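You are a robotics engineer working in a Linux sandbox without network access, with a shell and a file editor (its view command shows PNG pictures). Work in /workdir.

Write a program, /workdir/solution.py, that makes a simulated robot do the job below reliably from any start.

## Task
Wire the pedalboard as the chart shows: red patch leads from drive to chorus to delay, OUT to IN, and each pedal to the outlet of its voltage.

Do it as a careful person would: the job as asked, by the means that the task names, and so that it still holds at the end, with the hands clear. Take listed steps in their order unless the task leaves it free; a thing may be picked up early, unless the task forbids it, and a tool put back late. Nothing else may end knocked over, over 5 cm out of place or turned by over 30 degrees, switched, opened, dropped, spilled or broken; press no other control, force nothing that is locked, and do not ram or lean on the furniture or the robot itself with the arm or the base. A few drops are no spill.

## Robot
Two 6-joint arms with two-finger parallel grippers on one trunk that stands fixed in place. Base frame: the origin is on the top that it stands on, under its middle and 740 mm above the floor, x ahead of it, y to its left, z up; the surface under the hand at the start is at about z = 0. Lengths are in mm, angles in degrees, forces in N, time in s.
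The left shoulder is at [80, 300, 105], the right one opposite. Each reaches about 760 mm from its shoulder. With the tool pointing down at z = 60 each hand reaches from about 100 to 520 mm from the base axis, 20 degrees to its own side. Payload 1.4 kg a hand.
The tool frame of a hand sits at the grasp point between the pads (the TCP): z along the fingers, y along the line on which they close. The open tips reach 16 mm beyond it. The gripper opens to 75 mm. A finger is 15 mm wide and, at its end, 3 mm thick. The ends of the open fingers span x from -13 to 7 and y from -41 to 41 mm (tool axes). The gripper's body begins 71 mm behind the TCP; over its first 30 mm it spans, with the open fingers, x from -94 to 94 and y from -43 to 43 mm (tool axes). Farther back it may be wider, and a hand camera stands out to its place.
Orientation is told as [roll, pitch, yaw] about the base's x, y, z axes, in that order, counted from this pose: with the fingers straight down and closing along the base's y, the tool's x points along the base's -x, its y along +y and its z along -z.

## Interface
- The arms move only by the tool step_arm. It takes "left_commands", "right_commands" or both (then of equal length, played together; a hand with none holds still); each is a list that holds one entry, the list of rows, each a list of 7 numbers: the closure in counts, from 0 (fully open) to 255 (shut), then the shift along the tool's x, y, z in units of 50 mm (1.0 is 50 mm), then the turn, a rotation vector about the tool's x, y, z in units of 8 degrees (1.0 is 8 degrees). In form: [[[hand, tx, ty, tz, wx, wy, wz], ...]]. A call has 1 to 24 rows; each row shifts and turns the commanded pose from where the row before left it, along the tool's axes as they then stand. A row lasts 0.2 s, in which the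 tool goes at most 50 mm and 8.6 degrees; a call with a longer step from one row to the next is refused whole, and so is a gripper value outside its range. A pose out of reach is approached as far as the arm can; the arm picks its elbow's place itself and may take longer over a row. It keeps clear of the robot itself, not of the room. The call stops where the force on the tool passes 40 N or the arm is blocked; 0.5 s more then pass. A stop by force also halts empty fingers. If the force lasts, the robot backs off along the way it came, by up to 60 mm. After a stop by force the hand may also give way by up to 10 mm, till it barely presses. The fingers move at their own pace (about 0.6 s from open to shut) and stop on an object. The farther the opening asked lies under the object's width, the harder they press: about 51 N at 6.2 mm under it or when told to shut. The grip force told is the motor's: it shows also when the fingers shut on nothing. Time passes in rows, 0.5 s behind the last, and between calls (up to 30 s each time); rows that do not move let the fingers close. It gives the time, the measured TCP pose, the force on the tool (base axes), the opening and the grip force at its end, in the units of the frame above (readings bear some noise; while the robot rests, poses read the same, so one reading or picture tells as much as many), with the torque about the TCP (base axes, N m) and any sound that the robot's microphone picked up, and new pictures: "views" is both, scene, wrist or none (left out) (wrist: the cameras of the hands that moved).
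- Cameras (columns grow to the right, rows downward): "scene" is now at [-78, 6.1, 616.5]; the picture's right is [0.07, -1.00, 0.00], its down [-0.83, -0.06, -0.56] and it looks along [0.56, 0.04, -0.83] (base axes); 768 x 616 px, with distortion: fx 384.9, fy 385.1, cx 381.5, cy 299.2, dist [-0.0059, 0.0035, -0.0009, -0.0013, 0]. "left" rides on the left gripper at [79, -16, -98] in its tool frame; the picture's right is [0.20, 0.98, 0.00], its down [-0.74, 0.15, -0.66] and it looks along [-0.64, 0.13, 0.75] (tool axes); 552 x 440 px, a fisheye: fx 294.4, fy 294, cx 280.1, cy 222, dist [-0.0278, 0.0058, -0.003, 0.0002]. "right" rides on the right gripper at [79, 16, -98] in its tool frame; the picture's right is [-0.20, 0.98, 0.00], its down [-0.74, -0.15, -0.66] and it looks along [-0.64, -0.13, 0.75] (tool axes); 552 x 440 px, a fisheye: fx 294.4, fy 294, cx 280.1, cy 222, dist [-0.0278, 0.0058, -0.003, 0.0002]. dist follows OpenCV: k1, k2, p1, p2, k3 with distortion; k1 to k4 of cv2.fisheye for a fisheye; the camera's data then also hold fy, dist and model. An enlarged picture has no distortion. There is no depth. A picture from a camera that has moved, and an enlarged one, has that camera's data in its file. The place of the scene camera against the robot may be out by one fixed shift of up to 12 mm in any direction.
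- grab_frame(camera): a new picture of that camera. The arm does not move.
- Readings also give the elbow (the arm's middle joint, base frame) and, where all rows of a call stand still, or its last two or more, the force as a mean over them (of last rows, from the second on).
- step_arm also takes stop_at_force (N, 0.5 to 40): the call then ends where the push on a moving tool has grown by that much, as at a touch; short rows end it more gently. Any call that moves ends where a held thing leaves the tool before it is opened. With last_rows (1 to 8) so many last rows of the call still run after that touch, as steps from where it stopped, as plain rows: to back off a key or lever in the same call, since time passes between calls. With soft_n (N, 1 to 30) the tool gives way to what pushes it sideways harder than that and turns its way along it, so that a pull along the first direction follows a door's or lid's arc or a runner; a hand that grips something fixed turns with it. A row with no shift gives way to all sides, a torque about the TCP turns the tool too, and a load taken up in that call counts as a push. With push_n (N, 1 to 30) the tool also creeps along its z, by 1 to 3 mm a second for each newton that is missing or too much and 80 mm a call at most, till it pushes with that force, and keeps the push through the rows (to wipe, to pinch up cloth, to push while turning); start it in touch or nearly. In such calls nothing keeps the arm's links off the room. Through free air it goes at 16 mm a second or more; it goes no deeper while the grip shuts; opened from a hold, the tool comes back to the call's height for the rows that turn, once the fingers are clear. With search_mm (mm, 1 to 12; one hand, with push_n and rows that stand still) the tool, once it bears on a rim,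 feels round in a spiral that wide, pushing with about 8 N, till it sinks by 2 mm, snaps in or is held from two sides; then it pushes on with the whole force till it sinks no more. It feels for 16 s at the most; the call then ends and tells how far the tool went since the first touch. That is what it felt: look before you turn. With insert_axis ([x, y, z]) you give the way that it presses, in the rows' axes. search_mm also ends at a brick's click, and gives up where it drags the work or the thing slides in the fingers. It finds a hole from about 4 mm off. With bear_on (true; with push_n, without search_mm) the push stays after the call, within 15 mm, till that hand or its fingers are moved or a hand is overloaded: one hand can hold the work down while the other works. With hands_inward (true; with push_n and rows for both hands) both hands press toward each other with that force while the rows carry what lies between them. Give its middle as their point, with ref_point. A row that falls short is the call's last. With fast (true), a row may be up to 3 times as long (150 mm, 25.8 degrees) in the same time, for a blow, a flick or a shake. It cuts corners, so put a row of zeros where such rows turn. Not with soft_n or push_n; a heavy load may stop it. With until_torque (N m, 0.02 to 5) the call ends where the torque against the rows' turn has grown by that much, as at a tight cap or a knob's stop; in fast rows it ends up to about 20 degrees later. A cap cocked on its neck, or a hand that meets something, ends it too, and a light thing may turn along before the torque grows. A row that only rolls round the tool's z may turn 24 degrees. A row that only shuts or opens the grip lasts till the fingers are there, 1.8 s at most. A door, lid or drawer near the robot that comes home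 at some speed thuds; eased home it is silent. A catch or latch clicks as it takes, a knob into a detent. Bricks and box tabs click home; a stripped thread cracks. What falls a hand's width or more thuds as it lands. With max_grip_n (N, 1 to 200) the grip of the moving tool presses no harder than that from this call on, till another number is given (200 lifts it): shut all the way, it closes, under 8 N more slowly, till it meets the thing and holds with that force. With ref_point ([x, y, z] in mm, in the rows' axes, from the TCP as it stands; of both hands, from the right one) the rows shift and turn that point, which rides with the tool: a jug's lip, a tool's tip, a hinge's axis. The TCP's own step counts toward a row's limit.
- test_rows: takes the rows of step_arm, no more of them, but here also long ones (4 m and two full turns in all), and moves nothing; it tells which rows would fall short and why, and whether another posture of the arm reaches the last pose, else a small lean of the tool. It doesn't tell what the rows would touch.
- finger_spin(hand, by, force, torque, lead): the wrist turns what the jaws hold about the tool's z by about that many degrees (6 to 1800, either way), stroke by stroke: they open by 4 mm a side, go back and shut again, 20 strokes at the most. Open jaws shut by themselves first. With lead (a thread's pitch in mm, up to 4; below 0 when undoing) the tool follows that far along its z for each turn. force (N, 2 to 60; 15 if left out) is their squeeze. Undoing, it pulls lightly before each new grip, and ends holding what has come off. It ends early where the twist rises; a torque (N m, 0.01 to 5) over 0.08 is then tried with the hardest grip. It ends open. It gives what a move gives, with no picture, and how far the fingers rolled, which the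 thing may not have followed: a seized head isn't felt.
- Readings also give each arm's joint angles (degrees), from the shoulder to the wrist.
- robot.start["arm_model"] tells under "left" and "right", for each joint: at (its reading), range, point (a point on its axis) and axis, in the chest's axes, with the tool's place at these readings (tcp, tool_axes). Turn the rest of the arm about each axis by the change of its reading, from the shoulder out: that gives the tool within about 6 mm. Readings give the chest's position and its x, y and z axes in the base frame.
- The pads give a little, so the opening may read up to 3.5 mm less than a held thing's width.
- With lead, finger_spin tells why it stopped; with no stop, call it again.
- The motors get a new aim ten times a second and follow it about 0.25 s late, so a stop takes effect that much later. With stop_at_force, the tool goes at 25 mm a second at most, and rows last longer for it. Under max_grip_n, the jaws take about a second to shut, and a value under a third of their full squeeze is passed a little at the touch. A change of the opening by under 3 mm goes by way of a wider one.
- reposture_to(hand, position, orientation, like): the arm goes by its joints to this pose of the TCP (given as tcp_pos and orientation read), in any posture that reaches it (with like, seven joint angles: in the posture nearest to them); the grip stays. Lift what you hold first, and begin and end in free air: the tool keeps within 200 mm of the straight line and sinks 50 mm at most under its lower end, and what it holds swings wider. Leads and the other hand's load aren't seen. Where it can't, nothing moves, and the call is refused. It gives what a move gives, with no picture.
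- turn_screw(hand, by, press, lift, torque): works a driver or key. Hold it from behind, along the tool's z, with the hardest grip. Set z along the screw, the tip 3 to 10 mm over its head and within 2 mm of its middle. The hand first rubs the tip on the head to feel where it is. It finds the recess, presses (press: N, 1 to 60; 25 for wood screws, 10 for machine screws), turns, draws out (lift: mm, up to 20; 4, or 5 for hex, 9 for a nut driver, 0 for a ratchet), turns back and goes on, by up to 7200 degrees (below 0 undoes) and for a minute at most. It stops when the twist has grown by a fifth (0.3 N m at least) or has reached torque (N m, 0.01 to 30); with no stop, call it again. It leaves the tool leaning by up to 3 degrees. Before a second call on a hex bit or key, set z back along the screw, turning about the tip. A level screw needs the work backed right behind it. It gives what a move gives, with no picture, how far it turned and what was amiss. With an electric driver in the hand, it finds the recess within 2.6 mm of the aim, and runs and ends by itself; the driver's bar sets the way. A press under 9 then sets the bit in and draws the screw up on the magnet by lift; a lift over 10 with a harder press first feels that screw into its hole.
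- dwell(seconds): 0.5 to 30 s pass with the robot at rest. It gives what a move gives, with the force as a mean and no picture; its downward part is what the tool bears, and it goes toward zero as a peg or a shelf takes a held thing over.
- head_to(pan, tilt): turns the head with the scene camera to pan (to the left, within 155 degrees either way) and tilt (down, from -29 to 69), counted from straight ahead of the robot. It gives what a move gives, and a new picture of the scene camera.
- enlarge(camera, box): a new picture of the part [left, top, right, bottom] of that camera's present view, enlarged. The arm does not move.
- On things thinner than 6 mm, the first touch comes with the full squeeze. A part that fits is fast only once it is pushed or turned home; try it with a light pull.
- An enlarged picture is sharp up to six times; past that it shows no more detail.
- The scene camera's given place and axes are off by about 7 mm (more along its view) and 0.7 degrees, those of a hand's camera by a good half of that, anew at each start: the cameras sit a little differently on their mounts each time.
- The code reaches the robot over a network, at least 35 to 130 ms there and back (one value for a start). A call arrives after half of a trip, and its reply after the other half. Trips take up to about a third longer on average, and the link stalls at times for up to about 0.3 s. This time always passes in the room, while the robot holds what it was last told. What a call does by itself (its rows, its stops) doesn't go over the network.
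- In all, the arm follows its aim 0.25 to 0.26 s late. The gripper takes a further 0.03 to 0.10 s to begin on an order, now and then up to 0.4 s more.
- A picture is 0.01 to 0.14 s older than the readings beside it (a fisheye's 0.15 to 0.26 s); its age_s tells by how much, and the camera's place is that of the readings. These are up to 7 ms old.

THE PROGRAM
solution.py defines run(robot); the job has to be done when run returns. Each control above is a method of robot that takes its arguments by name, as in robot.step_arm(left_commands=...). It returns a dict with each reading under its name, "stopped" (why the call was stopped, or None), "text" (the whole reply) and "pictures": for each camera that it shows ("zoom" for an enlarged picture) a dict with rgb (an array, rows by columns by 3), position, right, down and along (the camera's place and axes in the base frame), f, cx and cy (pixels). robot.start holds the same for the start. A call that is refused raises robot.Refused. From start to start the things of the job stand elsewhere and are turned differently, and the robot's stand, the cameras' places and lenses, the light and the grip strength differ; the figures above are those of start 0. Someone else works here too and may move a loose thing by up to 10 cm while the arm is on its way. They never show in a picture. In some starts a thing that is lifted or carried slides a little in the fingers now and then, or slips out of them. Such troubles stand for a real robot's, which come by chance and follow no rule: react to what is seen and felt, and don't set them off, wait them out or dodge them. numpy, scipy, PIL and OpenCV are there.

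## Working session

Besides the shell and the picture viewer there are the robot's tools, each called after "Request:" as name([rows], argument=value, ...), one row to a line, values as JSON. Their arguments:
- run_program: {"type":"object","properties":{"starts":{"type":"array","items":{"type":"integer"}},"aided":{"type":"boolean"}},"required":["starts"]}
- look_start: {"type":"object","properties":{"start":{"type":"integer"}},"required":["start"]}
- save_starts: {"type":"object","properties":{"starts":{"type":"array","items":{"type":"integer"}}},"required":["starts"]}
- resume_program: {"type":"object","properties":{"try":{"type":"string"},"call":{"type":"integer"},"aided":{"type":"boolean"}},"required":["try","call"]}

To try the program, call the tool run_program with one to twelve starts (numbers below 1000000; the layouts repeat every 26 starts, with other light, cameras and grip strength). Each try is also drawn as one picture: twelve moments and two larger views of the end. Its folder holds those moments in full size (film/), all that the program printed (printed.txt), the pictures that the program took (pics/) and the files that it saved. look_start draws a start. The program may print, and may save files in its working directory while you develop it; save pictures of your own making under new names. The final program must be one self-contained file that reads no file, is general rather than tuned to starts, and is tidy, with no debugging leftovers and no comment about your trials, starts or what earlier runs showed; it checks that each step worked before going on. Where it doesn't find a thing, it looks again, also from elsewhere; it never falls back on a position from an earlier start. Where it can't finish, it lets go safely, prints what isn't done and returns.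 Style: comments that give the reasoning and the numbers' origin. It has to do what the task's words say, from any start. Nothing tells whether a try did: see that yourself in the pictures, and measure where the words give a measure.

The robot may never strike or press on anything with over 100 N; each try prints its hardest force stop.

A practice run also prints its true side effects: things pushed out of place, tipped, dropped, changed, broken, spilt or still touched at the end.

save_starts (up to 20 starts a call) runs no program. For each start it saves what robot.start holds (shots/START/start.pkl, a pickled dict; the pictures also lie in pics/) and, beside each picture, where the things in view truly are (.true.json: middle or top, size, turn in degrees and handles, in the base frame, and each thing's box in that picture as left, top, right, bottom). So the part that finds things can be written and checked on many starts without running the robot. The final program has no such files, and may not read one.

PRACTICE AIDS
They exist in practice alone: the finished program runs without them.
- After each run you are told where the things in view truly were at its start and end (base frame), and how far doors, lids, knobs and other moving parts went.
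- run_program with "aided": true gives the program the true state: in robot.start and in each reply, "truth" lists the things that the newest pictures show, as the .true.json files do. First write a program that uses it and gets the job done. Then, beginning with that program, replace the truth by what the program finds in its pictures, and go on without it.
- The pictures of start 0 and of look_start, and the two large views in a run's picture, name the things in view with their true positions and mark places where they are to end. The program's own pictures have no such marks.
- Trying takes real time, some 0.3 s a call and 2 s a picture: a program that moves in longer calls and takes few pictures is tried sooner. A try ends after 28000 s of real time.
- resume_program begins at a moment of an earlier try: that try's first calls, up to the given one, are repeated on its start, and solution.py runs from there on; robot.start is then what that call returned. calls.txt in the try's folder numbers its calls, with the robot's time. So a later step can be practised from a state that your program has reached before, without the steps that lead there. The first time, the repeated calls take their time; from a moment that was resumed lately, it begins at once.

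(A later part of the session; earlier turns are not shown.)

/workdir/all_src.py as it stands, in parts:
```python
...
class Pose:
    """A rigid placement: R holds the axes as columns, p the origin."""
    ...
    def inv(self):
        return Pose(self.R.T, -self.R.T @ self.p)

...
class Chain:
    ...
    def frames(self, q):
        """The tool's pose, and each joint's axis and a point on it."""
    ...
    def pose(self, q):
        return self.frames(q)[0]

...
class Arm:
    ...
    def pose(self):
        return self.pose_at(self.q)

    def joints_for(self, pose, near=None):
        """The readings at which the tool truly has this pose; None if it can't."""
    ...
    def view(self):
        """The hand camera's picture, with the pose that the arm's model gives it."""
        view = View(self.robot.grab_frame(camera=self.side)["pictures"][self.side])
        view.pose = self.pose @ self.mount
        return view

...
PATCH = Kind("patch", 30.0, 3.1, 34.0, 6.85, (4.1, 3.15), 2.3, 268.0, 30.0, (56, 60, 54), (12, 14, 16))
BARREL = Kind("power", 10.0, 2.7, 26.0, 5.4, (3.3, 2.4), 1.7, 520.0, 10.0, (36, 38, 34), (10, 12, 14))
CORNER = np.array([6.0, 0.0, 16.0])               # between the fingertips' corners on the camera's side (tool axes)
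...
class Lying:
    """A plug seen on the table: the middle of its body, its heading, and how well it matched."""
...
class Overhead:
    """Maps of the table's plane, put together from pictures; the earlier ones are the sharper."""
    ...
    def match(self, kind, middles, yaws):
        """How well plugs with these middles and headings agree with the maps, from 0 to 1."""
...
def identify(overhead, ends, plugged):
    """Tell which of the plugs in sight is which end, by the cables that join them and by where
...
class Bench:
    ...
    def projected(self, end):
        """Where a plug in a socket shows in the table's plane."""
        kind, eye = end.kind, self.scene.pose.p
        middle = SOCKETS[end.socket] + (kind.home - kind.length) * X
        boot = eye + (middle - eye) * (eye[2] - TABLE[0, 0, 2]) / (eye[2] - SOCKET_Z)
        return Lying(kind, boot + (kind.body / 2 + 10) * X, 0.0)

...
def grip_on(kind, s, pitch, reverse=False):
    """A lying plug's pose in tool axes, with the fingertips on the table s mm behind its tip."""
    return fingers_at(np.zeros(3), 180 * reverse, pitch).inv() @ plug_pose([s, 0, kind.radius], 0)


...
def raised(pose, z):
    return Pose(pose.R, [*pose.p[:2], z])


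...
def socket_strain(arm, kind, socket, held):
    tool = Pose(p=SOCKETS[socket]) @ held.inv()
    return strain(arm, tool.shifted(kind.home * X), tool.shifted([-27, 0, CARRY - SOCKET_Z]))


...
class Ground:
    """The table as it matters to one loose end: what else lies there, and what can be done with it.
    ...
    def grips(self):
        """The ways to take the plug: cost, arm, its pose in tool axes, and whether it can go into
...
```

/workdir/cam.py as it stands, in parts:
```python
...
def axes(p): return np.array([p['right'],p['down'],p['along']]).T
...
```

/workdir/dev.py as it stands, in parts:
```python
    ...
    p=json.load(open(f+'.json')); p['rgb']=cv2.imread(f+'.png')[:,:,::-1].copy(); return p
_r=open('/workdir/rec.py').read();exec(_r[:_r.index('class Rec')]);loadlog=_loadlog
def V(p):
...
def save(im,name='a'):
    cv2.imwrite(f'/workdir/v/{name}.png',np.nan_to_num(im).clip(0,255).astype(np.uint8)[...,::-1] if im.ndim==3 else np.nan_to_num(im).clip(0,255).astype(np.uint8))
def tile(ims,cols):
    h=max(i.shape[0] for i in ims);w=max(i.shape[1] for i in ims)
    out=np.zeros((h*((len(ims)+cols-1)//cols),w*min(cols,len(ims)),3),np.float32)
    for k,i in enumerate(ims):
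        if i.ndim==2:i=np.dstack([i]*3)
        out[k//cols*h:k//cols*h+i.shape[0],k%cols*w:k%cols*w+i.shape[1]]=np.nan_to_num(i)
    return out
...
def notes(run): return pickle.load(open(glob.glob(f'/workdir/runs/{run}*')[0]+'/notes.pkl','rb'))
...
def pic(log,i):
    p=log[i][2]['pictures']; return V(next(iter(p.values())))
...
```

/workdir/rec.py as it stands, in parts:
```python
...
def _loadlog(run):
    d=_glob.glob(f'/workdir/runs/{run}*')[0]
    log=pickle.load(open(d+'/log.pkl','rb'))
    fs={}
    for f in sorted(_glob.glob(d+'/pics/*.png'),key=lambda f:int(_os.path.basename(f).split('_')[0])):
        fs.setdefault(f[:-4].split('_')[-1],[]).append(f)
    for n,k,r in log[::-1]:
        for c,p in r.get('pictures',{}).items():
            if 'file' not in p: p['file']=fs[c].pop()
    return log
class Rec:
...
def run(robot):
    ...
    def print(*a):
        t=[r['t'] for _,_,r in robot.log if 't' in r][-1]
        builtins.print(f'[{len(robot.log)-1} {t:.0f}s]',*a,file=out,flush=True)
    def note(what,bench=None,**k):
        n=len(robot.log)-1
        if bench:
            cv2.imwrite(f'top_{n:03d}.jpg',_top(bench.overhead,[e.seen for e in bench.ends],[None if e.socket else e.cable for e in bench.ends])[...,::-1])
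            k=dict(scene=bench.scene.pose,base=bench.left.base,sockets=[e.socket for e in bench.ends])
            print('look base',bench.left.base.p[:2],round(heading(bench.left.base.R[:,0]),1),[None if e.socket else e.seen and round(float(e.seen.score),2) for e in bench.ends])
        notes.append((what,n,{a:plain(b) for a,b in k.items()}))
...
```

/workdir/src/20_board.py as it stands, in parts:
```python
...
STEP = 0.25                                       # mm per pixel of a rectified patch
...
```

Request:
run_program(starts=[52,53,55,56,57,60,61,69], aided=true)

```text
start 52: the program ran to its end; ended at 605 s after 385 calls; force stops 0; side effects: none; picture: runs/015_start52/film.png
truly, at the start (base frame, mm): red patch lead middle [158.0, 316.0, 3.0]; patch plug middle [229.0, 239.0, 7.0], turned -14.0 degrees; patch plug middle [195.0, 218.0, 7.0], turned -22.0 degrees; red patch lead middle [331.0, 256.0, 3.0]; patch plug middle [349.0, 153.0, 7.0], turned -47.0 degrees; patch plug middle [309.0, 154.0, 7.0], turned -55.0 degrees; black power lead middle [218.0, -146.0, 2.0]; black power plug middle [221.0, 5.0, 6.0], turned -1.0 degrees; black power plug middle [261.0, -1.0, 6.0], turned 2.0 degrees; black power lead middle [339.0, -130.0, 2.0]; black power plug middle [314.0, 11.0, 6.0], turned 24.0 degrees; black power plug middle [352.0, 23.0, 6.0], turned 24.0 degrees; black power lead middle [467.0, -275.0, 2.0]; black power plug middle [597.0, -199.0, 6.0], turned -60.0 degrees; black power plug middle [612.0, -236.0, 6.0], turned -56.0 degrees; pedalboard middle [458.0, 83.0, 40.0], turned -90.0 degrees
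truly, at the end (base frame, mm): red patch lead middle [285.0, 92.0, 27.0]; patch plug middle [381.0, 63.0, 40.0], turned 90.0 degrees; patch plug middle [380.0, 121.0, 40.0], turned 89.0 degrees; red patch lead middle [279.0, 207.0, 29.0]; patch plug middle [380.0, 239.0, 40.0], turned -80.0 degrees; patch plug middle [380.0, 181.0, 40.0], turned 89.0 degrees; black power lead middle [209.0, -263.0, 5.0]; black power plug middle [245.0, -67.0, 6.0], turned -9.0 degrees; black power plug middle [282.0, -229.0, 8.0], turned -139.0 degrees; black power lead middle [270.0, -213.0, 3.0]; black power plug middle [299.0, -63.0, 6.0], turned 173.0 degrees; black power plug middle [341.0, -86.0, 6.0], turned 171.0 degrees; black power lead middle [271.0, -262.0, 10.0]; black power plug middle [271.0, -235.0, 7.0], turned -2.0 degrees; black power plug middle [375.0, -131.0, 40.0], turned 71.0 degrees; pedalboard middle [458.0, 83.0, 40.0], turned -90.0 degrees

start 53: the program ran to its end; ended at 640 s after 418 calls; force stops 0; side effects: none; picture: runs/015_start53/film.png
truly, at the start (base frame, mm): red patch lead middle [180.0, 204.0, 3.0]; patch plug middle [220.0, 107.0, 7.0], turned -34.0 degrees; patch plug middle [181.0, 100.0, 7.0], turned -42.0 degrees; red patch lead middle [346.0, 268.0, 3.0]; patch plug middle [348.0, 163.0, 7.0], turned -56.0 degrees; patch plug middle [308.0, 170.0, 7.0], turned -64.0 degrees; black power lead middle [250.0, -223.0, 4.0]; black power plug middle [226.0, -73.0, 6.0], turned 3.0 degrees; black power plug middle [266.0, -75.0, 5.0], turned 3.0 degrees; black power lead middle [321.0, -199.0, 2.0]; black power plug middle [313.0, -48.0, 6.0], turned 3.0 degrees; black power plug middle [352.0, -52.0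, 6.0], turned 9.0 degrees; black power lead middle [271.0, -328.0, 3.0]; black power plug middle [420.0, -300.0, 6.0], turned -85.0 degrees; black power plug middle [422.0, -340.0, 6.0], turned -60.0 degrees; pedalboard middle [463.0, -12.0, 40.0], turned -89.0 degrees
truly, at the end (base frame, mm): red patch lead middle [284.0, -5.0, 29.0]; patch plug middle [386.0, 25.0, 40.0], turned -82.0 degrees; patch plug middle [386.0, -33.0, 40.0], turned 91.0 degrees; red patch lead middle [283.0, 113.0, 29.0]; patch plug middle [384.0, 143.0, 40.0], turned 87.0 degrees; patch plug middle [385.0, 85.0, 40.0], turned 90.0 degrees; black power lead middle [178.0, -228.0, 9.0]; black power plug middle [162.0, -64.0, 6.0], turned -41.0 degrees; black power plug middle [383.0, -227.0, 40.0], turned 86.0 degrees; black power lead middle [354.0, -274.0, 3.0]; black power plug middle [322.0, -94.0, 6.0], turned -154.0 degrees; black power plug middle [317.0, -303.0, 7.0], turned -58.0 degrees; black power lead middle [272.0, -332.0, 3.0]; black power plug middle [419.0, -328.0, 6.0], turned -164.0 degrees; black power plug middle [422.0, -341.0, 5.0], turned 92.0 degrees; pedalboard middle [463.0, -12.0, 40.0], turned -89.0 degrees

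start 55: the program ran to its end; ended at 633 s after 443 calls; force stops 0; side effects: none; picture: runs/015_start55/film.png
truly, at the start (base frame, mm): red patch lead middle [266.0, 319.0, 3.0]; patch plug middle [275.0, 214.0, 7.0], turned -52.0 degrees; patch plug middle [235.0, 219.0, 7.0], turned -60.0 degrees; red patch lead middle [199.0, 187.0, 3.0]; patch plug middle [265.0, 105.0, 7.0], turned -18.0 degrees; patch plug middle [229.0, 87.0, 7.0], turned -26.0 degrees; black power lead middle [217.0, -224.0, 2.0]; black power plug middle [227.0, -74.0, 6.0], turned -4.0 degrees; black power plug middle [266.0, -82.0, 6.0], turned 0.0 degrees; black power lead middle [348.0, -148.0, 2.0]; black power plug middle [329.0, 2.0, 6.0], turned 7.0 degrees; black power plug middle [369.0, 1.0, 6.0], turned 10.0 degrees; black power lead middle [472.0, -224.0, 28.0]; black power plug middle [616.0, -242.0, 6.0], turned 53.0 degrees; black power plug middle [600.0, -279.0, 6.0], turned 65.0 degrees; pedalboard middle [465.0, 8.0, 40.0], turned -91.0 degrees
truly, at the end (base frame, mm): red patch lead middle [288.0, 138.0, 29.0]; patch plug middle [390.0, 165.0, 40.0], turned 84.0 degrees; patch plug middle [390.0, 107.0, 40.0], turned 88.0 degrees; red patch lead middle [293.0, 21.0, 27.0]; patch plug middle [388.0, -11.0, 40.0], turned 89.0 degrees; patch plug middle [389.0, 47.0, 40.0], turned 86.0 degrees; black power lead middle [218.0, -222.0, 2.0]; black power plug middle [234.0, -76.0, 6.0], turned 13.0 degrees; black power plug middle [267.0, -77.0, 6.0], turned 5.0 degrees; black power lead middle [163.0, -221.0, 9.0]; black power plug middle [132.0, -91.0, 6.0], turned -74.0 degrees; black power plug middle [379.0, -205.0, 39.0], turned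 61.0 degrees; black power lead middle [478.0, -231.0, 31.0]; black power plug middle [614.0, -241.0, 6.0], turned -100.0 degrees; black power plug middle [614.0, -281.0, 6.0], turned 62.0 degrees; pedalboard middle [466.0, 8.0, 40.0], turned -91.0 degrees

start 56: the program ran to its end; ended at 594 s after 392 calls; force stops 0; side effects: none; picture: runs/015_start56/film.png
truly, at the start (base frame, mm): red patch lead middle [178.0, 209.0, 3.0]; patch plug middle [228.0, 117.0, 7.0], turned -28.0 degrees; patch plug middle [190.0, 105.0, 7.0], turned -36.0 degrees; red patch lead middle [340.0, 308.0, 3.0]; patch plug middle [365.0, 207.0, 7.0], turned -43.0 degrees; patch plug middle [326.0, 205.0, 7.0], turned -51.0 degrees; black power lead middle [321.0, -72.0, 2.0]; black power plug middle [310.0, 78.0, 6.0], turned 7.0 degrees; black power plug middle [350.0, 76.0, 6.0], turned 27.0 degrees; black power lead middle [399.0, -148.0, 2.0]; black power plug middle [327.0, -16.0, 6.0], turned -74.0 degrees; black power plug middle [364.0, -1.0, 6.0], turned 44.0 degrees; black power lead middle [315.0, -331.0, 2.0]; black power plug middle [465.0, -342.0, 6.0], turned -94.0 degrees; black power plug middle [457.0, -381.0, 6.0], turned -91.0 degrees; pedalboard middle [471.0, 3.0, 40.0], turned -90.0 degrees
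truly, at the end (base frame, mm): red patch lead middle [298.0, 14.0, 27.0]; patch plug middle [394.0, -17.0, 40.0], turned 90.0 degrees; patch plug middle [394.0, 41.0, 40.0], turned 87.0 degrees; red patch lead middle [293.0, 126.0, 30.0]; patch plug middle [394.0, 159.0, 40.0], turned -60.0 degrees; patch plug middle [394.0, 101.0, 40.0], turned 90.0 degrees; black power lead middle [166.0, -296.0, 3.0]; black power plug middle [199.0, -134.0, 6.0], turned 110.0 degrees; black power plug middle [328.0, -253.0, 6.0], turned 168.0 degrees; black power lead middle [413.0, -200.0, 6.0]; black power plug middle [387.0, -211.0, 39.0], turned -71.0 degrees; black power plug middle [366.0, -8.0, 6.0], turned 24.0 degrees; black power lead middle [314.0, -331.0, 2.0]; black power plug middle [465.0, -342.0, 6.0], turned -83.0 degrees; black power plug middle [457.0, -381.0, 6.0], turned -64.0 degrees; pedalboard middle [471.0, 3.0, 40.0], turned -90.0 degrees

start 57: the program ran to its end; ended at 599 s after 412 calls; force stops 0; side effects: none; picture: runs/015_start57/film.png
truly, at the start (base frame, mm): red patch lead middle [216.0, 229.0, 3.0]; patch plug middle [237.0, 127.0, 7.0], turned -45.0 degrees; patch plug middle [197.0, 127.0, 7.0], turned -53.0 degrees; red patch lead middle [354.0, 281.0, 3.0]; patch plug middle [358.0, 177.0, 7.0], turned -55.0 degrees; patch plug middle [318.0, 183.0, 7.0], turned -63.0 degrees; black power lead middle [299.0, -217.0, 7.0]; black power plug middle [218.0, -93.0, 6.0], turned 12.0 degrees; black power plug middle [255.0, -72.0, 5.0], turned 24.0 degrees; black power lead middle [322.0, -136.0, 4.0]; black power plug middle [330.0, 12.0, 5.0], turned -10.0 degrees; black power plug middle [370.0,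 8.0, 5.0], turned -9.0 degrees; black power lead middle [309.0, -204.0, 4.0]; black power plug middle [449.0, -262.0, 5.0], turned 54.0 degrees; black power plug middle [425.0, -296.0, 5.0], turned -117.0 degrees; pedalboard middle [471.0, 53.0, 40.0], turned -90.0 degrees
truly, at the end (base frame, mm): red patch lead middle [294.0, 63.0, 22.0]; patch plug middle [394.0, 91.0, 40.0], turned -78.0 degrees; patch plug middle [394.0, 33.0, 40.0], turned 88.0 degrees; red patch lead middle [293.0, 181.0, 27.0]; patch plug middle [394.0, 209.0, 40.0], turned 85.0 degrees; patch plug middle [394.0, 151.0, 40.0], turned 89.0 degrees; black power lead middle [257.0, -86.0, 16.0]; black power plug middle [388.0, 3.0, 40.0], turned 89.0 degrees; black power plug middle [388.0, -125.0, 40.0], turned -89.0 degrees; black power lead middle [286.0, 31.0, 22.0]; black power plug middle [388.0, 238.0, 40.0], turned -91.0 degrees; black power plug middle [388.0, -161.0, 40.0], turned 85.0 degrees; black power lead middle [281.0, -1.0, 19.0]; black power plug middle [388.0, -89.0, 40.0], turned 89.0 degrees; black power plug middle [388.0, 121.0, 40.0], turned 90.0 degrees; pedalboard middle [471.0, 53.0, 40.0], turned -90.0 degrees

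start 60: the program ran to its end; ended at 633 s after 424 calls; force stops 0; side effects: none; picture: runs/015_start60/film.png
truly, at the start (base frame, mm): red patch lead middle [144.0, 331.0, 3.0]; patch plug middle [204.0, 246.0, 7.0], turned -22.0 degrees; patch plug middle [167.0, 230.0, 7.0], turned -30.0 degrees; red patch lead middle [267.0, 366.0, 3.0]; patch plug middle [301.0, 267.0, 7.0], turned -38.0 degrees; patch plug middle [262.0, 262.0, 7.0], turned -45.0 degrees; black power lead middle [228.0, -26.0, 4.0]; black power plug middle [139.0, 96.0, 5.0], turned -150.0 degrees; black power plug middle [172.0, 112.0, 5.0], turned -157.0 degrees; black power lead middle [262.0, -87.0, 7.0]; black power plug middle [269.0, 63.0, 5.0], turned 166.0 degrees; black power plug middle [306.0, 56.0, 5.0], turned 176.0 degrees; black power lead middle [321.0, -139.0, 4.0]; black power plug middle [473.0, -148.0, 5.0], turned -103.0 degrees; black power plug middle [462.0, -188.0, 5.0], turned -103.0 degrees; pedalboard middle [416.0, 204.0, 40.0], turned -91.0 degrees
truly, at the end (base frame, mm): red patch lead middle [239.0, 216.0, 25.0]; patch plug middle [340.0, 243.0, 40.0], turned -73.0 degrees; patch plug middle [339.0, 185.0, 40.0], turned 87.0 degrees; red patch lead middle [244.0, 344.0, 25.0]; patch plug middle [342.0, 361.0, 40.0], turned 83.0 degrees; patch plug middle [341.0, 303.0, 40.0], turned 84.0 degrees; black power lead middle [266.0, 32.0, 15.0]; black power plug middle [330.0, 27.0, 40.0], turned -95.0 degrees; black power plug middle [192.0, 183.0, 7.0], turned -84.0 degrees; black power lead middle [295.0, 176.0, 34.0]; black power plug middle [330.0, -8.0, 40.0], turned 85.0 degrees; black power plug middle [336.0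, 391.0, 40.0], turned -158.0 degrees; black power lead middle [259.0, 134.0, 29.0]; black power plug middle [333.0, 273.0, 41.0], turned 89.0 degrees; black power plug middle [331.0, 63.0, 40.0], turned -97.0 degrees; pedalboard middle [416.0, 204.0, 40.0], turned -91.0 degrees

start 61: the program ran to its end; ended at 400 s after 260 calls; force stops 0; side effects: none; picture: runs/015_start61/film.png
truly, at the start (base frame, mm): red patch lead middle [228.0, 280.0, 3.0]; patch plug middle [234.0, 176.0, 7.0], turned -54.0 degrees; patch plug middle [195.0, 181.0, 7.0], turned -61.0 degrees; red patch lead middle [284.0, 278.0, 3.0]; patch plug middle [312.0, 177.0, 7.0], turned -41.0 degrees; patch plug middle [272.0, 174.0, 7.0], turned -49.0 degrees; black power lead middle [230.0, -136.0, 3.0]; black power plug middle [176.0, 5.0, 5.0], turned -165.0 degrees; black power plug middle [215.0, 14.0, 5.0], turned -168.0 degrees; black power lead middle [338.0, -94.0, 31.0]; black power plug middle [264.0, 21.0, 5.0], turned 32.0 degrees; black power plug middle [298.0, 41.0, 6.0], turned 39.0 degrees; black power lead middle [186.0, -164.0, 3.0]; black power plug middle [324.0, -218.0, 6.0], turned -126.0 degrees; black power plug middle [307.0, -256.0, 6.0], turned -170.0 degrees; pedalboard middle [415.0, 71.0, 40.0], turned -90.0 degrees
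truly, at the end (base frame, mm): red patch lead middle [236.0, 81.0, 28.0]; patch plug middle [338.0, 109.0, 40.0], turned -89.0 degrees; patch plug middle [338.0, 51.0, 40.0], turned 89.0 degrees; red patch lead middle [237.0, 198.0, 27.0]; patch plug middle [338.0, 227.0, 40.0], turned -84.0 degrees; patch plug middle [338.0, 169.0, 40.0], turned 89.0 degrees; black power lead middle [235.0, -188.0, 3.0]; black power plug middle [184.0, -46.0, 6.0], turned -168.0 degrees; black power plug middle [224.0, -38.0, 6.0], turned -174.0 degrees; black power lead middle [325.0, -131.0, 36.0]; black power plug middle [332.0, -143.0, 40.0], turned 92.0 degrees; black power plug middle [299.0, 41.0, 6.0], turned -151.0 degrees; black power lead middle [182.0, -179.0, 3.0]; black power plug middle [327.0, -227.0, 6.0], turned 76.0 degrees; black power plug middle [305.0, -260.0, 6.0], turned 106.0 degrees; pedalboard middle [415.0, 71.0, 40.0], turned -90.0 degrees

start 69: the program ran to its end; ended at 176 s after 123 calls; force stops 0; side effects: none; picture: runs/015_start69/film.png
truly, at the start (base frame, mm): red patch lead middle [184.0, 296.0, 3.0]; patch plug middle [209.0, 194.0, 7.0], turned -9.0 degrees; patch plug middle [169.0, 194.0, 7.0], turned -7.0 degrees; red patch lead middle [249.0, 280.0, 3.0]; patch plug middle [296.0, 187.0, 7.0], turned -153.0 degrees; patch plug middle [258.0, 175.0, 7.0], turned -148.0 degrees; black power lead middle [245.0, -117.0, 3.0]; black power plug middle [163.0, 11.0, 6.0], turned 24.0 degrees; black power plug middle [201.0, 26.0, 6.0], turned 14.0 degrees; black power lead middle [228.0, -69.0, 3.0]; black power plug middle [239.0, 78.0, 5.0], turned -13.0 degrees; black power plug middle [279.0,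 75.0, 5.0], turned -9.0 degrees; black power lead middle [366.0, -268.0, 2.0]; black power plug middle [516.0, -256.0, 6.0], turned -83.0 degrees; black power plug middle [514.0, -296.0, 6.0], turned -75.0 degrees; pedalboard middle [409.0, 50.0, 40.0], turned -89.0 degrees
truly, at the end (base frame, mm): red patch lead middle [91.0, 126.0, 6.0]; patch plug middle [111.0, 26.0, 8.0], turned 33.0 degrees; patch plug middle [135.0, 38.0, 7.0], turned 33.0 degrees; red patch lead middle [215.0, 196.0, 26.0]; patch plug middle [329.0, 205.0, 40.0], turned 102.0 degrees; patch plug middle [301.0, 194.0, 7.0], turned 110.0 degrees; black power lead middle [257.0, -120.0, 3.0]; black power plug middle [161.0, 15.0, 6.0], turned 30.0 degrees; black power plug middle [218.0, 7.0, 5.0], turned 37.0 degrees; black power lead middle [332.0, -192.0, 5.0]; black power plug middle [271.0, -44.0, 6.0], turned -166.0 degrees; black power plug middle [289.0, -64.0, 6.0], turned 14.0 degrees; black power lead middle [366.0, -268.0, 2.0]; black power plug middle [516.0, -256.0, 6.0], turned -82.0 degrees; black power plug middle [514.0, -295.0, 6.0], turned -83.0 degrees; pedalboard middle [409.0, 50.0, 40.0], turned -89.0 degrees
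```

```bash
cd /workdir; awk '{if($2>m)m=$2; if($3>l)l=$3}END{print m,l}' mem.log; cat > sm.py <<'E'
import sys,glob,re
for d in sorted(glob.glob(f'runs/{sys.argv[1]}*'),key=lambda d:int(d.split('start')[1])):
    out=[]
    for l in open(d+'/out.txt'):
        m=re.match(r'\[(\d+) \d+s\] (STEP|SETBACK|DONE|STUCK|Trace)(.*)',l)
        if not m: 
            if re.match(r'\w*Error',l): out.append(l.strip())
            continue
        n,w,r=m.groups(); r=r.split()
        if w=='STEP':
            if r[0]=='reseat': out.append(f'{n}:RESEAT'); continue
            c=r[r.index('cost')+1]; arm=r[r.index('cost')-1][0]
            out.append(f"{n}:{r[0][0].upper()}{r[1]}{arm}{'~' if 'rev' in l else ''}"+(f'({float(c):.0f})' if float(c)>7 else ''))
        elif w=='SETBACK': out.append('!'+' '.join(x for x in r if x not in('the','left','right'))[:34]+'!')
        else: out.append(w)
    s=int(d.split('start')[1]); print(f'{s}/L{s%26}',' '.join(out))
E
python sm.py 015; cat > tops.py <<'E'
from dev import *
# tops.py RUN[:call,call..] ...   (call -1 = last)
ims=[]
for a in sys.argv[1:]:
    run,_,calls=a.partition(':')
    d=glob.glob(f'runs/{run.replace("/","_start")}*')[0]; fs=sorted(glob.glob(d+'/top_*.jpg'),key=lambda f:int(f.split('_')[-1][:-4]))
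    if calls: fs=[fs[int(c)] if int(c)<0 else d+'/top_%03d.jpg'%int(c) for c in calls.split(',')]
    for f in fs:
        im=cv2.imread(f)[:,:,::-1][150:610,150:940].copy(); cv2.putText(im,run.split('/')[-1]+':'+f.split('_')[-1][:-4],(5,20),0,.7,(255,255,255),2); ims.append(im)
k=1 if len(ims)<=4 else .6
save(tile([cv2.resize(im,None,fx=k,fy=k,interpolation=cv2.INTER_AREA) for im in ims],min(len(ims),2 if len(ims)<=4 else 3)))
E
```

```text
2130 1.98
52/L0 26:T6l 39:T5r 50:C0l(14) 64:T1l(9) 75:T3l 86:T3l(8) 98:P3l 119:T2l(9) 130:P2l 151:P1l(14) 172:P0l 195:P4r !power plug doesn't enter its socke! 229:P5r !power plug doesn't enter its socke! 263:P9r 286:C8r 300:T8r 312:C8l~(7) 326:T8l(9) 337:C8l~(10) 351:T8r(11) 362:T8r(16) 373:C8r(18) !hand holds 1.5 mm instead of 10.8! STUCK
53/L1 32:T5r 43:T7r(23) 54:T6r 66:T7r(7) 77:C0l 91:C1l 105:T3l 116:T3l(8) 127:P3l 151:T2l(9) 162:P2l 186:P1l 210:T0r 222:P0l 248:P5r(9) 271:C4r 285:T4r 296:C4r 310:T4r 321:C4r(9) 335:T4r(10) 346:C4l~(9) 362:C4l~(11) 378:T4r(13) !hand holds 0.7 mm instead of 3.4! 388:C4l~(14) 404:C4r(16)
55/L3 32:T6r 43:C1l 57:C0l 71:P2l 93:P3l 114:T1l(9) !arm was stopped (out of reach)! 126:P1l(10) 148:P0l 172:P7r 209:RESEAT !hand holds 1.9 mm instead of 10.8! 225:RESEAT 239:C6r 253:C6r 267:T6r(7) 278:C6r(9) 292:T6r(12) 303:C6l~(9) 319:C6l~(11) 335:C6l~(14) 351:C6r(15) 365:T6r(15) 376:C6l~(18) 392:C6r(19) 406:T6r(20) !hand holds 0.8 mm instead of 3.4! 416:C6l~(22) 432:T6r(19)
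56/L4 26:T9r(30) 37:T5r 48:T4r 60:C2l 74:T0l 85:P0l(8) 107:T1l(10) 118:P1l 139:T3l 150:P3l(8) 171:P2l 206:P9r 228:T8r(9) !hand holds 0.0 mm instead of 3.4! 239:T8r(15) 250:C8r 264:C8r 278:C8r(9) 292:T8r(10) 303:C8r(12) 317:T8r(13) 328:C8r(15) 342:T8r(16) 353:C8r(18) 367:T8r(19) 378:C8r(22) STUCK
57/L5 32:T7r 43:C3l 57:C2l 71:T0l 82:P0l 104:P1l 126:P2l 147:P3l 169:P7r 190:C6r 204:T6r !hand holds 0.4 mm instead of 3.4! 214:C6l~ 230:T6l 243:P6l 264:P9r(10) 285:T8r 296:P8r(10) !hand holds 2.0 mm instead of 10.8! 307:T8r(8) 318:P8l(10) 340:P4r 361:T5l !hand holds 0.1 mm instead of 3.4! 372:T5r 384:P5r DONE
60/L8 27:C0l(11) 41:P2l 62:T3l 73:T3l(10) 84:T3l(20) 95:T3l(27) 106:T3l(29) 117:T3l(35) 128:P3l 149:P0l 170:P1l 191:P8r 217:C9r 231:T9l 242:P9l 265:P7r 286:T6r !hand holds 0.1 mm instead of 3.4! 296:C6r 310:P6l !grip is too near tip for plug to g! 330:P6l !grip is too near tip for plug to g! 350:C6l 364:T6r(7) 375:P6l 396:P5r STUCK
61/L9 29:T6r 40:T5r(24) 52:T4r(11) !hand holds 0.0 mm instead of 3.4! 62:T4r(14) !hand holds 0.0 mm instead of 3.4! 72:C2l 87:C3l(9) 101:T0l 112:T0l(8) 123:P0l(10) 145:T1l 156:P1l 178:T2l 189:P2l 212:P3l 237:P5r STUCK
69/L17 35:T4r(8) !hand holds 0.0 mm instead of 3.4! 45:T4r(11) !hand holds 0.0 mm instead of 3.4! 55:T4r(14) !hand holds 0.0 mm instead of 3.4! 65:T7r(14) 76:C2l 90:T0l 101:P0l(9) STUCK
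```

```bash
cd /workdir; python tops.py 015/55:239,253,267,278,292,303,319,335,351,365,376,392; grep "STEP" runs/015_start55/out.txt | sed -n 11,22p | cut -c1-150
```

```text
[225 306s] STEP reseat ('supply', 2) 6.12403850628646
[239 324s] STEP carry 6 [ -91.3 -145.7] 76 right cost 3.9 ([-85.0, -140.0], 20) ('pitch', 20, '')
[253 345s] STEP carry 6 [ -83.3 -141.1] 22 right cost 6.0 ([-85.0, -140.0], 20) ('pitch', 20, '')
[267 362s] STEP tow 6 [ -82.5 -141.5] 20 right cost 7.1 ([-95.0, -149.0], 38) ([-161.0, -170.0], [-161.0, -200.0])
[278 377s] STEP carry 6 [ -91.8 -148.8] 35 right cost 9.2 ([-85.0, -140.0], 40) ('pitch', 20, '')
[292 395s] STEP tow 6 [ -83.5 -140. ] 39 right cost 11.9 ([-254.0, -166.0], 1) ([-117.0, -167.0], [-297.0, -167.0])
[303 413s] STEP carry 6 [-255.3 -148.1] 29 left cost 8.9 ([-250.0, -125.0], 20) ('pitch', -20, 'rev')
[319 440s] STEP carry 6 [-250.  -115.5] 28 left cost 10.8 ([-250.0, -110.0], 20) ('pitch', -20, 'rev')
[335 466s] STEP carry 6 [-251.6 -100.4] 28 left cost 13.6 ([-250.0, -110.0], 20) ('pitch', -20, 'rev')
[351 493s] STEP carry 6 [-252.6  -97.4] 30 right cost 15.2 ([-250.0, -110.0], 20) ('pitch', 20, '')
[365 513s] STEP tow 6 [-250.9 -111.7] 24 right cost 15.2 ([-276.0, -118.0], 4) ([-290.0, -130.0], [-319.0, -122.0])
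[376 530s] STEP carry 6 [-276.5 -106.6] 24 left cost 18.1 ([-265.0, -125.0], 20) ('pitch', -20, 'rev')
```

View /workdir/v/a.png

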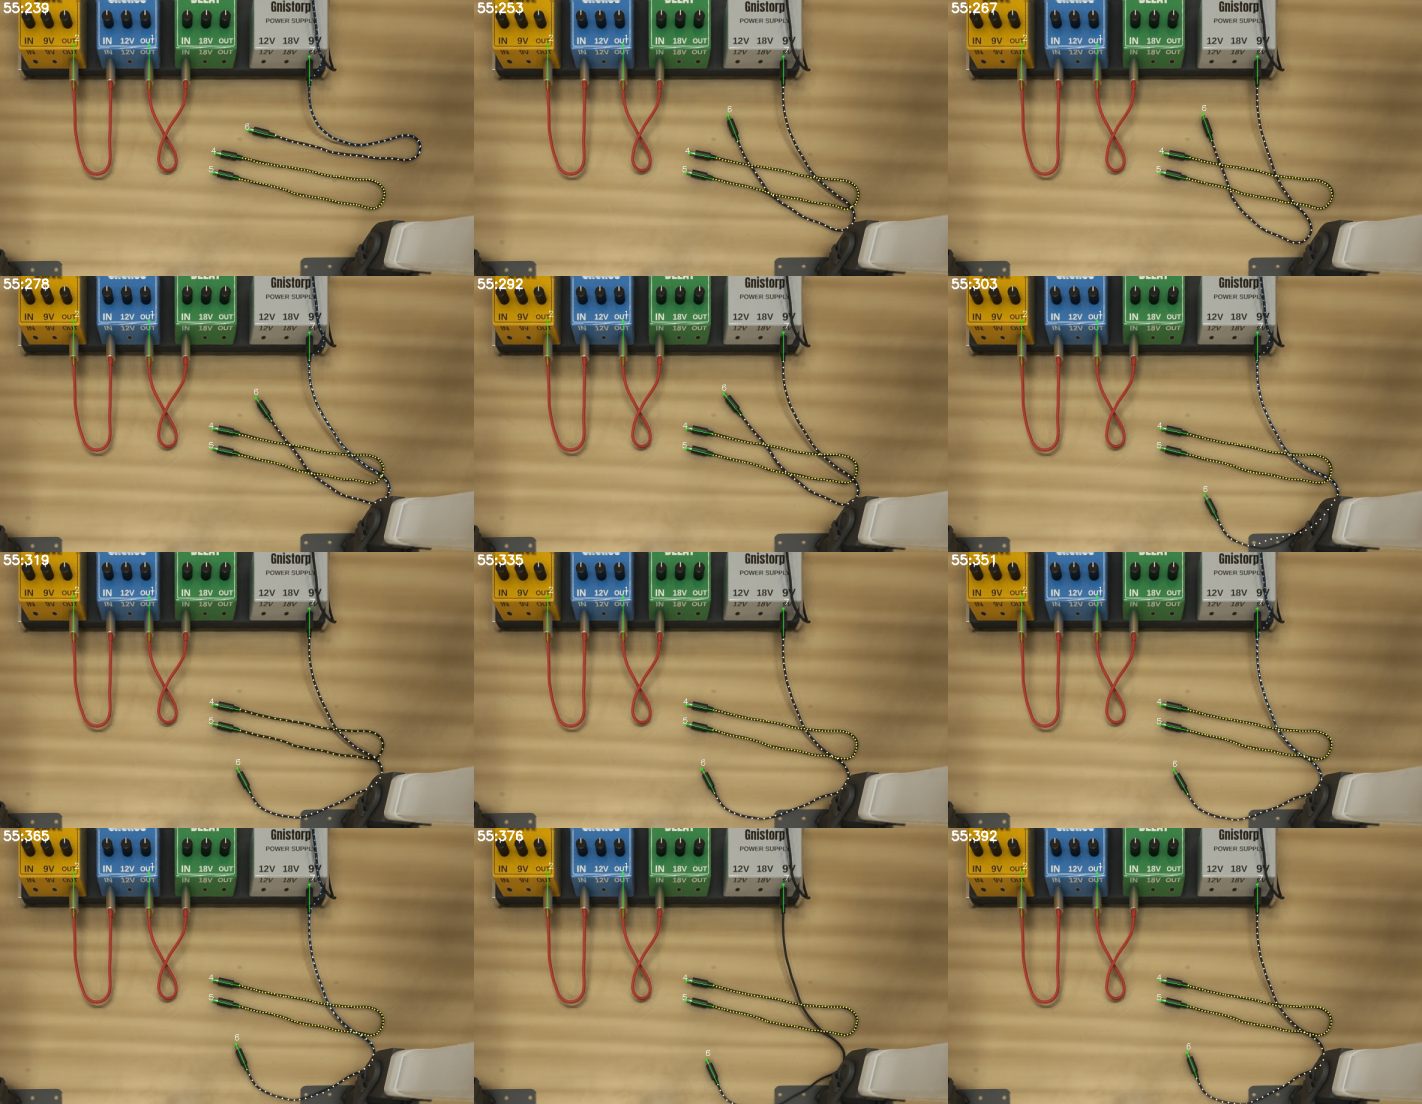

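```bash
cd /workdir; cat > d3.py <<'E'
from d2 import *
class Fake:
    def __init__(s,start): s.start=start
_logs={}
def bench_at(run,n):
    "the bench at the look that ended with call n"
    run=run.replace('/','_start')
    if run not in _logs: _logs.clear(); _logs[run]=loadlog(run),notes(run)
    log,nts=_logs[run]; st=log[0][2]; st=dict(st,pictures={c:dict(p,rgb=cv2.imread(p['file'])[:,:,::-1]) for c,p in st['pictures'].items()})
    b=Bench(Fake(st)); k=[k for w,i,k in nts if w=='look' and i==n][0]
    zs=[pic(log,j) for j in [i for i in range(n+1) if log[i][0]=='enlarge' and log[i][1]['camera']=='scene' and log[i][1]['box'][2]-log[i][1]['box'][0]>200][-3:]]
    w=[i for i in range(n+1) if log[i][0]=='head_to' or log[i][0]=='grab_frame' and log[i][1]['camera']=='scene'][-1]
    vs=zs+[pic(log,w)]
    for v in vs: v.pose=Pose(*k['scene'])
    b.scene=vs[-1]; b.views=vs; b.overhead=Overhead(vs); b.truth=log[w][2].get('truth')
    for arm in b.arms: arm.base=Pose(*k['base'])
    for e,s in zip(b.ends,k['sockets']): e.socket=s
    if 'ends' in k:
        for e,(seen,cable,tried,home) in zip(b.ends,k['ends']):
            e.seen=e.last=seen and Lying(e.kind,*seen); e.cable=cable; e.home=home; e.tried=[t if isinstance(t,str) else (t[0],getattr(b,t[1])) for t in tried]
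        for arm,err in zip(b.arms,k['errors']): arm.errors=err
    else:
        for kind in (PATCH,BARREL):
            es=[e for e in b.ends if e.kind is kind]
            if not all(e.socket for e in es): identify(b.overhead,es,{e:b.projected(e) for e in es if e.socket})
    return b
def desc(b,m):
    if m is None: return None
    e=m.end
    return (m.what,b.ends.index(e),e.seen.middle.round().tolist(),round(e.seen.yaw),m.arm.side[0],round(float(m.cost),1),m.socket if m.what=='plug' else (m.spot.middle.round().tolist(),round(m.spot.yaw)),(m.tool(CORNER)[:2].round().tolist(),m.goal(CORNER)[:2].round().tolist()) if m.what=='tow' else '')
E
python - <<'E'
s=open('/workdir/rec.py').read()
s=s.replace("sockets=[e.socket for e in bench.ends])","sockets=[e.socket for e in bench.ends],errors=[a.errors for a in bench.arms],\n                ends=[(e.seen and (e.seen.middle,e.seen.yaw,e.seen.score),e.cable,[t if isinstance(t,str) else (t[0],t[1].side) for t in e.tried],e.home) for e in bench.ends])")
open('/workdir/rec.py','w').write(s)
E
cat > t12.py <<'E'
from d3 import *
b=bench_at('015/55',253); e=b.ends[6]; print(e.seen.middle,e.seen.yaw,b.left.base.p)
g=Ground(b,e,('drive',1)); print([a.side for a in g.takers])
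for c,a,h,f in g.grips(): print(round(c,1),a.side,f,socket_strain(a,BARREL,('drive',1),h))
for p in (20,30):
  t=e.seen.pose@grip_on(BARREL,36,p).inv()
  print(b.left.joints_for(t),b.left.joints_for(raised(t,125)))
print(b.left.chain.limits.T)
E
python t12.py
```

```text
[ -83.33 -141.1 ] 21.95055622075067 [-375.84  -15.9     0.  ]
['left']
0.0 right True 1000.0
0.8 right True 1000.0
1.0 right False 1000.0
[ 65.14  53.07  51.    74.53 109.96  85.92] None
[ 68.98  53.36  51.73  74.91 120.01  90.01] None
[[-148.  -88.    2.  -88.    2. -118.]
 [ 173.  118.  175.   88.  178.  118.]]
```

```bash
cd /workdir; cat > t13.py <<'E'
from d3 import *
b=bench_at('015/55',253); c=b.left.chain
print(c.rest); print(c.points); print(c.axes); print(c.tool.R,c.tool.p); print(c.tool.inv()(c.points[3:]), c.axes[3:]@c.tool.R)
p,a,pts=c.frames(np.array([0,0,0,0,90,0.])); print(pts,a,p.p,p.R)
print(b.right.chain.limits.T,b.right.chain.axes)
E
python t13.py; python tops.py 015/52:26,39,50,64,75,86,98,119,130,151,172,195,229,263,286; grep "STEP" runs/015_start52/out.txt | sed -n 1,14p | cut -c1-150
```

```text
[ 0.6  25.26 75.92 79.45 89.42  0.9 ]
[[ 60.  300.   64.3]
 [ 80.  299.8 105.2]
 [192.7 298.6 344. ]
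 [444.6 295.9 355.3]
 [483.3 295.6 280.9]
 [443.4 295.6 246. ]]
[[ 0.    0.   -1.  ]
 [ 0.01  1.    0.  ]
 [ 0.01  1.    0.  ]
 [ 0.01  1.    0.  ]
 [ 1.   -0.01 -0.01]
 [ 0.01  0.01  1.  ]]
[[-1.   -0.01 -0.01]
 [-0.01  1.   -0.01]
 [ 0.01 -0.01 -1.  ]] [398.  294.1 115.5]
[[ -43.9    -0.85 -240.31]
 [ -83.44   -0.61 -166.35]
 [ -43.93   -0.05 -131.01]] [[-0.02  1.   -0.01]
 [-1.   -0.02 -0.  ]
 [ 0.    0.   -1.  ]]
[[ 60.   300.    64.3 ]
 [ 80.   300.01 105.2 ]
 [ 80.03 299.99 369.26]
 [ 20.1  299.94 614.2 ]
 [-19.42 300.05 688.17]
 [ 20.09 299.99 723.51]] [[ 0.  0. -1.]
 [ 0.  1.  0.]
 [ 0.  1. -0.]
 [ 0.  1.  0.]
 [-1.  0.  0.]
 [-0.  0. -1.]] [ 64.04 300.02 854.52] [[ 1.  0.  0.]
 [-0.  1. -0.]
 [-0.  0.  1.]]
[[-148.  -88.    2.  -88.    2. -118.]
 [ 173.  118.  175.   88.  178.  118.]] [[ 0.    0.    1.  ]
 [-0.01  1.    0.  ]
 [-0.01  1.    0.  ]
 [-0.01  1.    0.  ]
 [-1.   -0.01  0.02]
 [-0.02  0.01 -1.  ]]
[26 32s] STEP tow 6 [-167.6  -78.1] 81 left cost 4.8 ([-192.0, -110.0], 36) ([-175.0, -121.0], [-228.0, -136.0])
[39 54s] STEP tow 5 [-73.8 -73.3] 108 right cost 5.7 ([-86.0, -139.0], 90) ([-74.0, -321.0], [-165.0, -374.0])
[50 73s] STEP carry 0 [-164.8  166.7] -62 left cost 13.5 ([-190.0, 10.0], -60) ('pitch', 8, '')
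[64 96s] STEP tow 1 [-165.    32.4] -25 left cost 9.1 ([-263.0, 57.0], -8) ([-245.0, 69.0], [-350.0, 69.0])
[75 115s] STEP tow 3 [-37.7  82.3] -92 left cost 5.0 ([-64.0, 180.0], -82) ([-63.0, 232.0], [-116.0, 323.0])
[86 132s] STEP tow 3 [-29.8 197.8] -70 left cost 8.4 ([-103.0, 302.0], -50) ([-56.0, 260.0], [-147.0, 351.0])
[98 156s] STEP plug 3 [-97.8 305.6] -43 left cost 4.8 ('drive', 2) ('pitch', 20, '')
[119 188s] STEP tow 2 [-38.2 146.6] 28 left cost 9.3 ([-86.0, 109.0], 61) ([-120.0, 120.0], [-141.0, 43.0])
[130 206s] STEP plug 2 [-77.5  18.3] -42 left cost 5.5 ('chorus', 0) ('pitch', 20, '')
[151 238s] STEP plug 1 [-261.3   53.5] -13 left cost 13.9 ('chorus', 2) ('pitch', 20, '')
[172 269s] STEP plug 0 [-129.7  -45.2] -112 left cost 3.3 ('delay', 0) ('pitch', 20, '')
[195 307s] STEP plug 4 [ -43.2 -153.3] 86 right cost 2.5 ('supply', 2) ('pitch', 20, '')
[229 356s] STEP plug 5 [ -88.  -137.1] 82 right cost 2.7 ('supply', 2) ('pitch', 20, '')
[263 404s] STEP plug 9 [ 222.1 -316.6] 21 right cost 5.1 ('supply', 2) ('pitch', 30, '')
```

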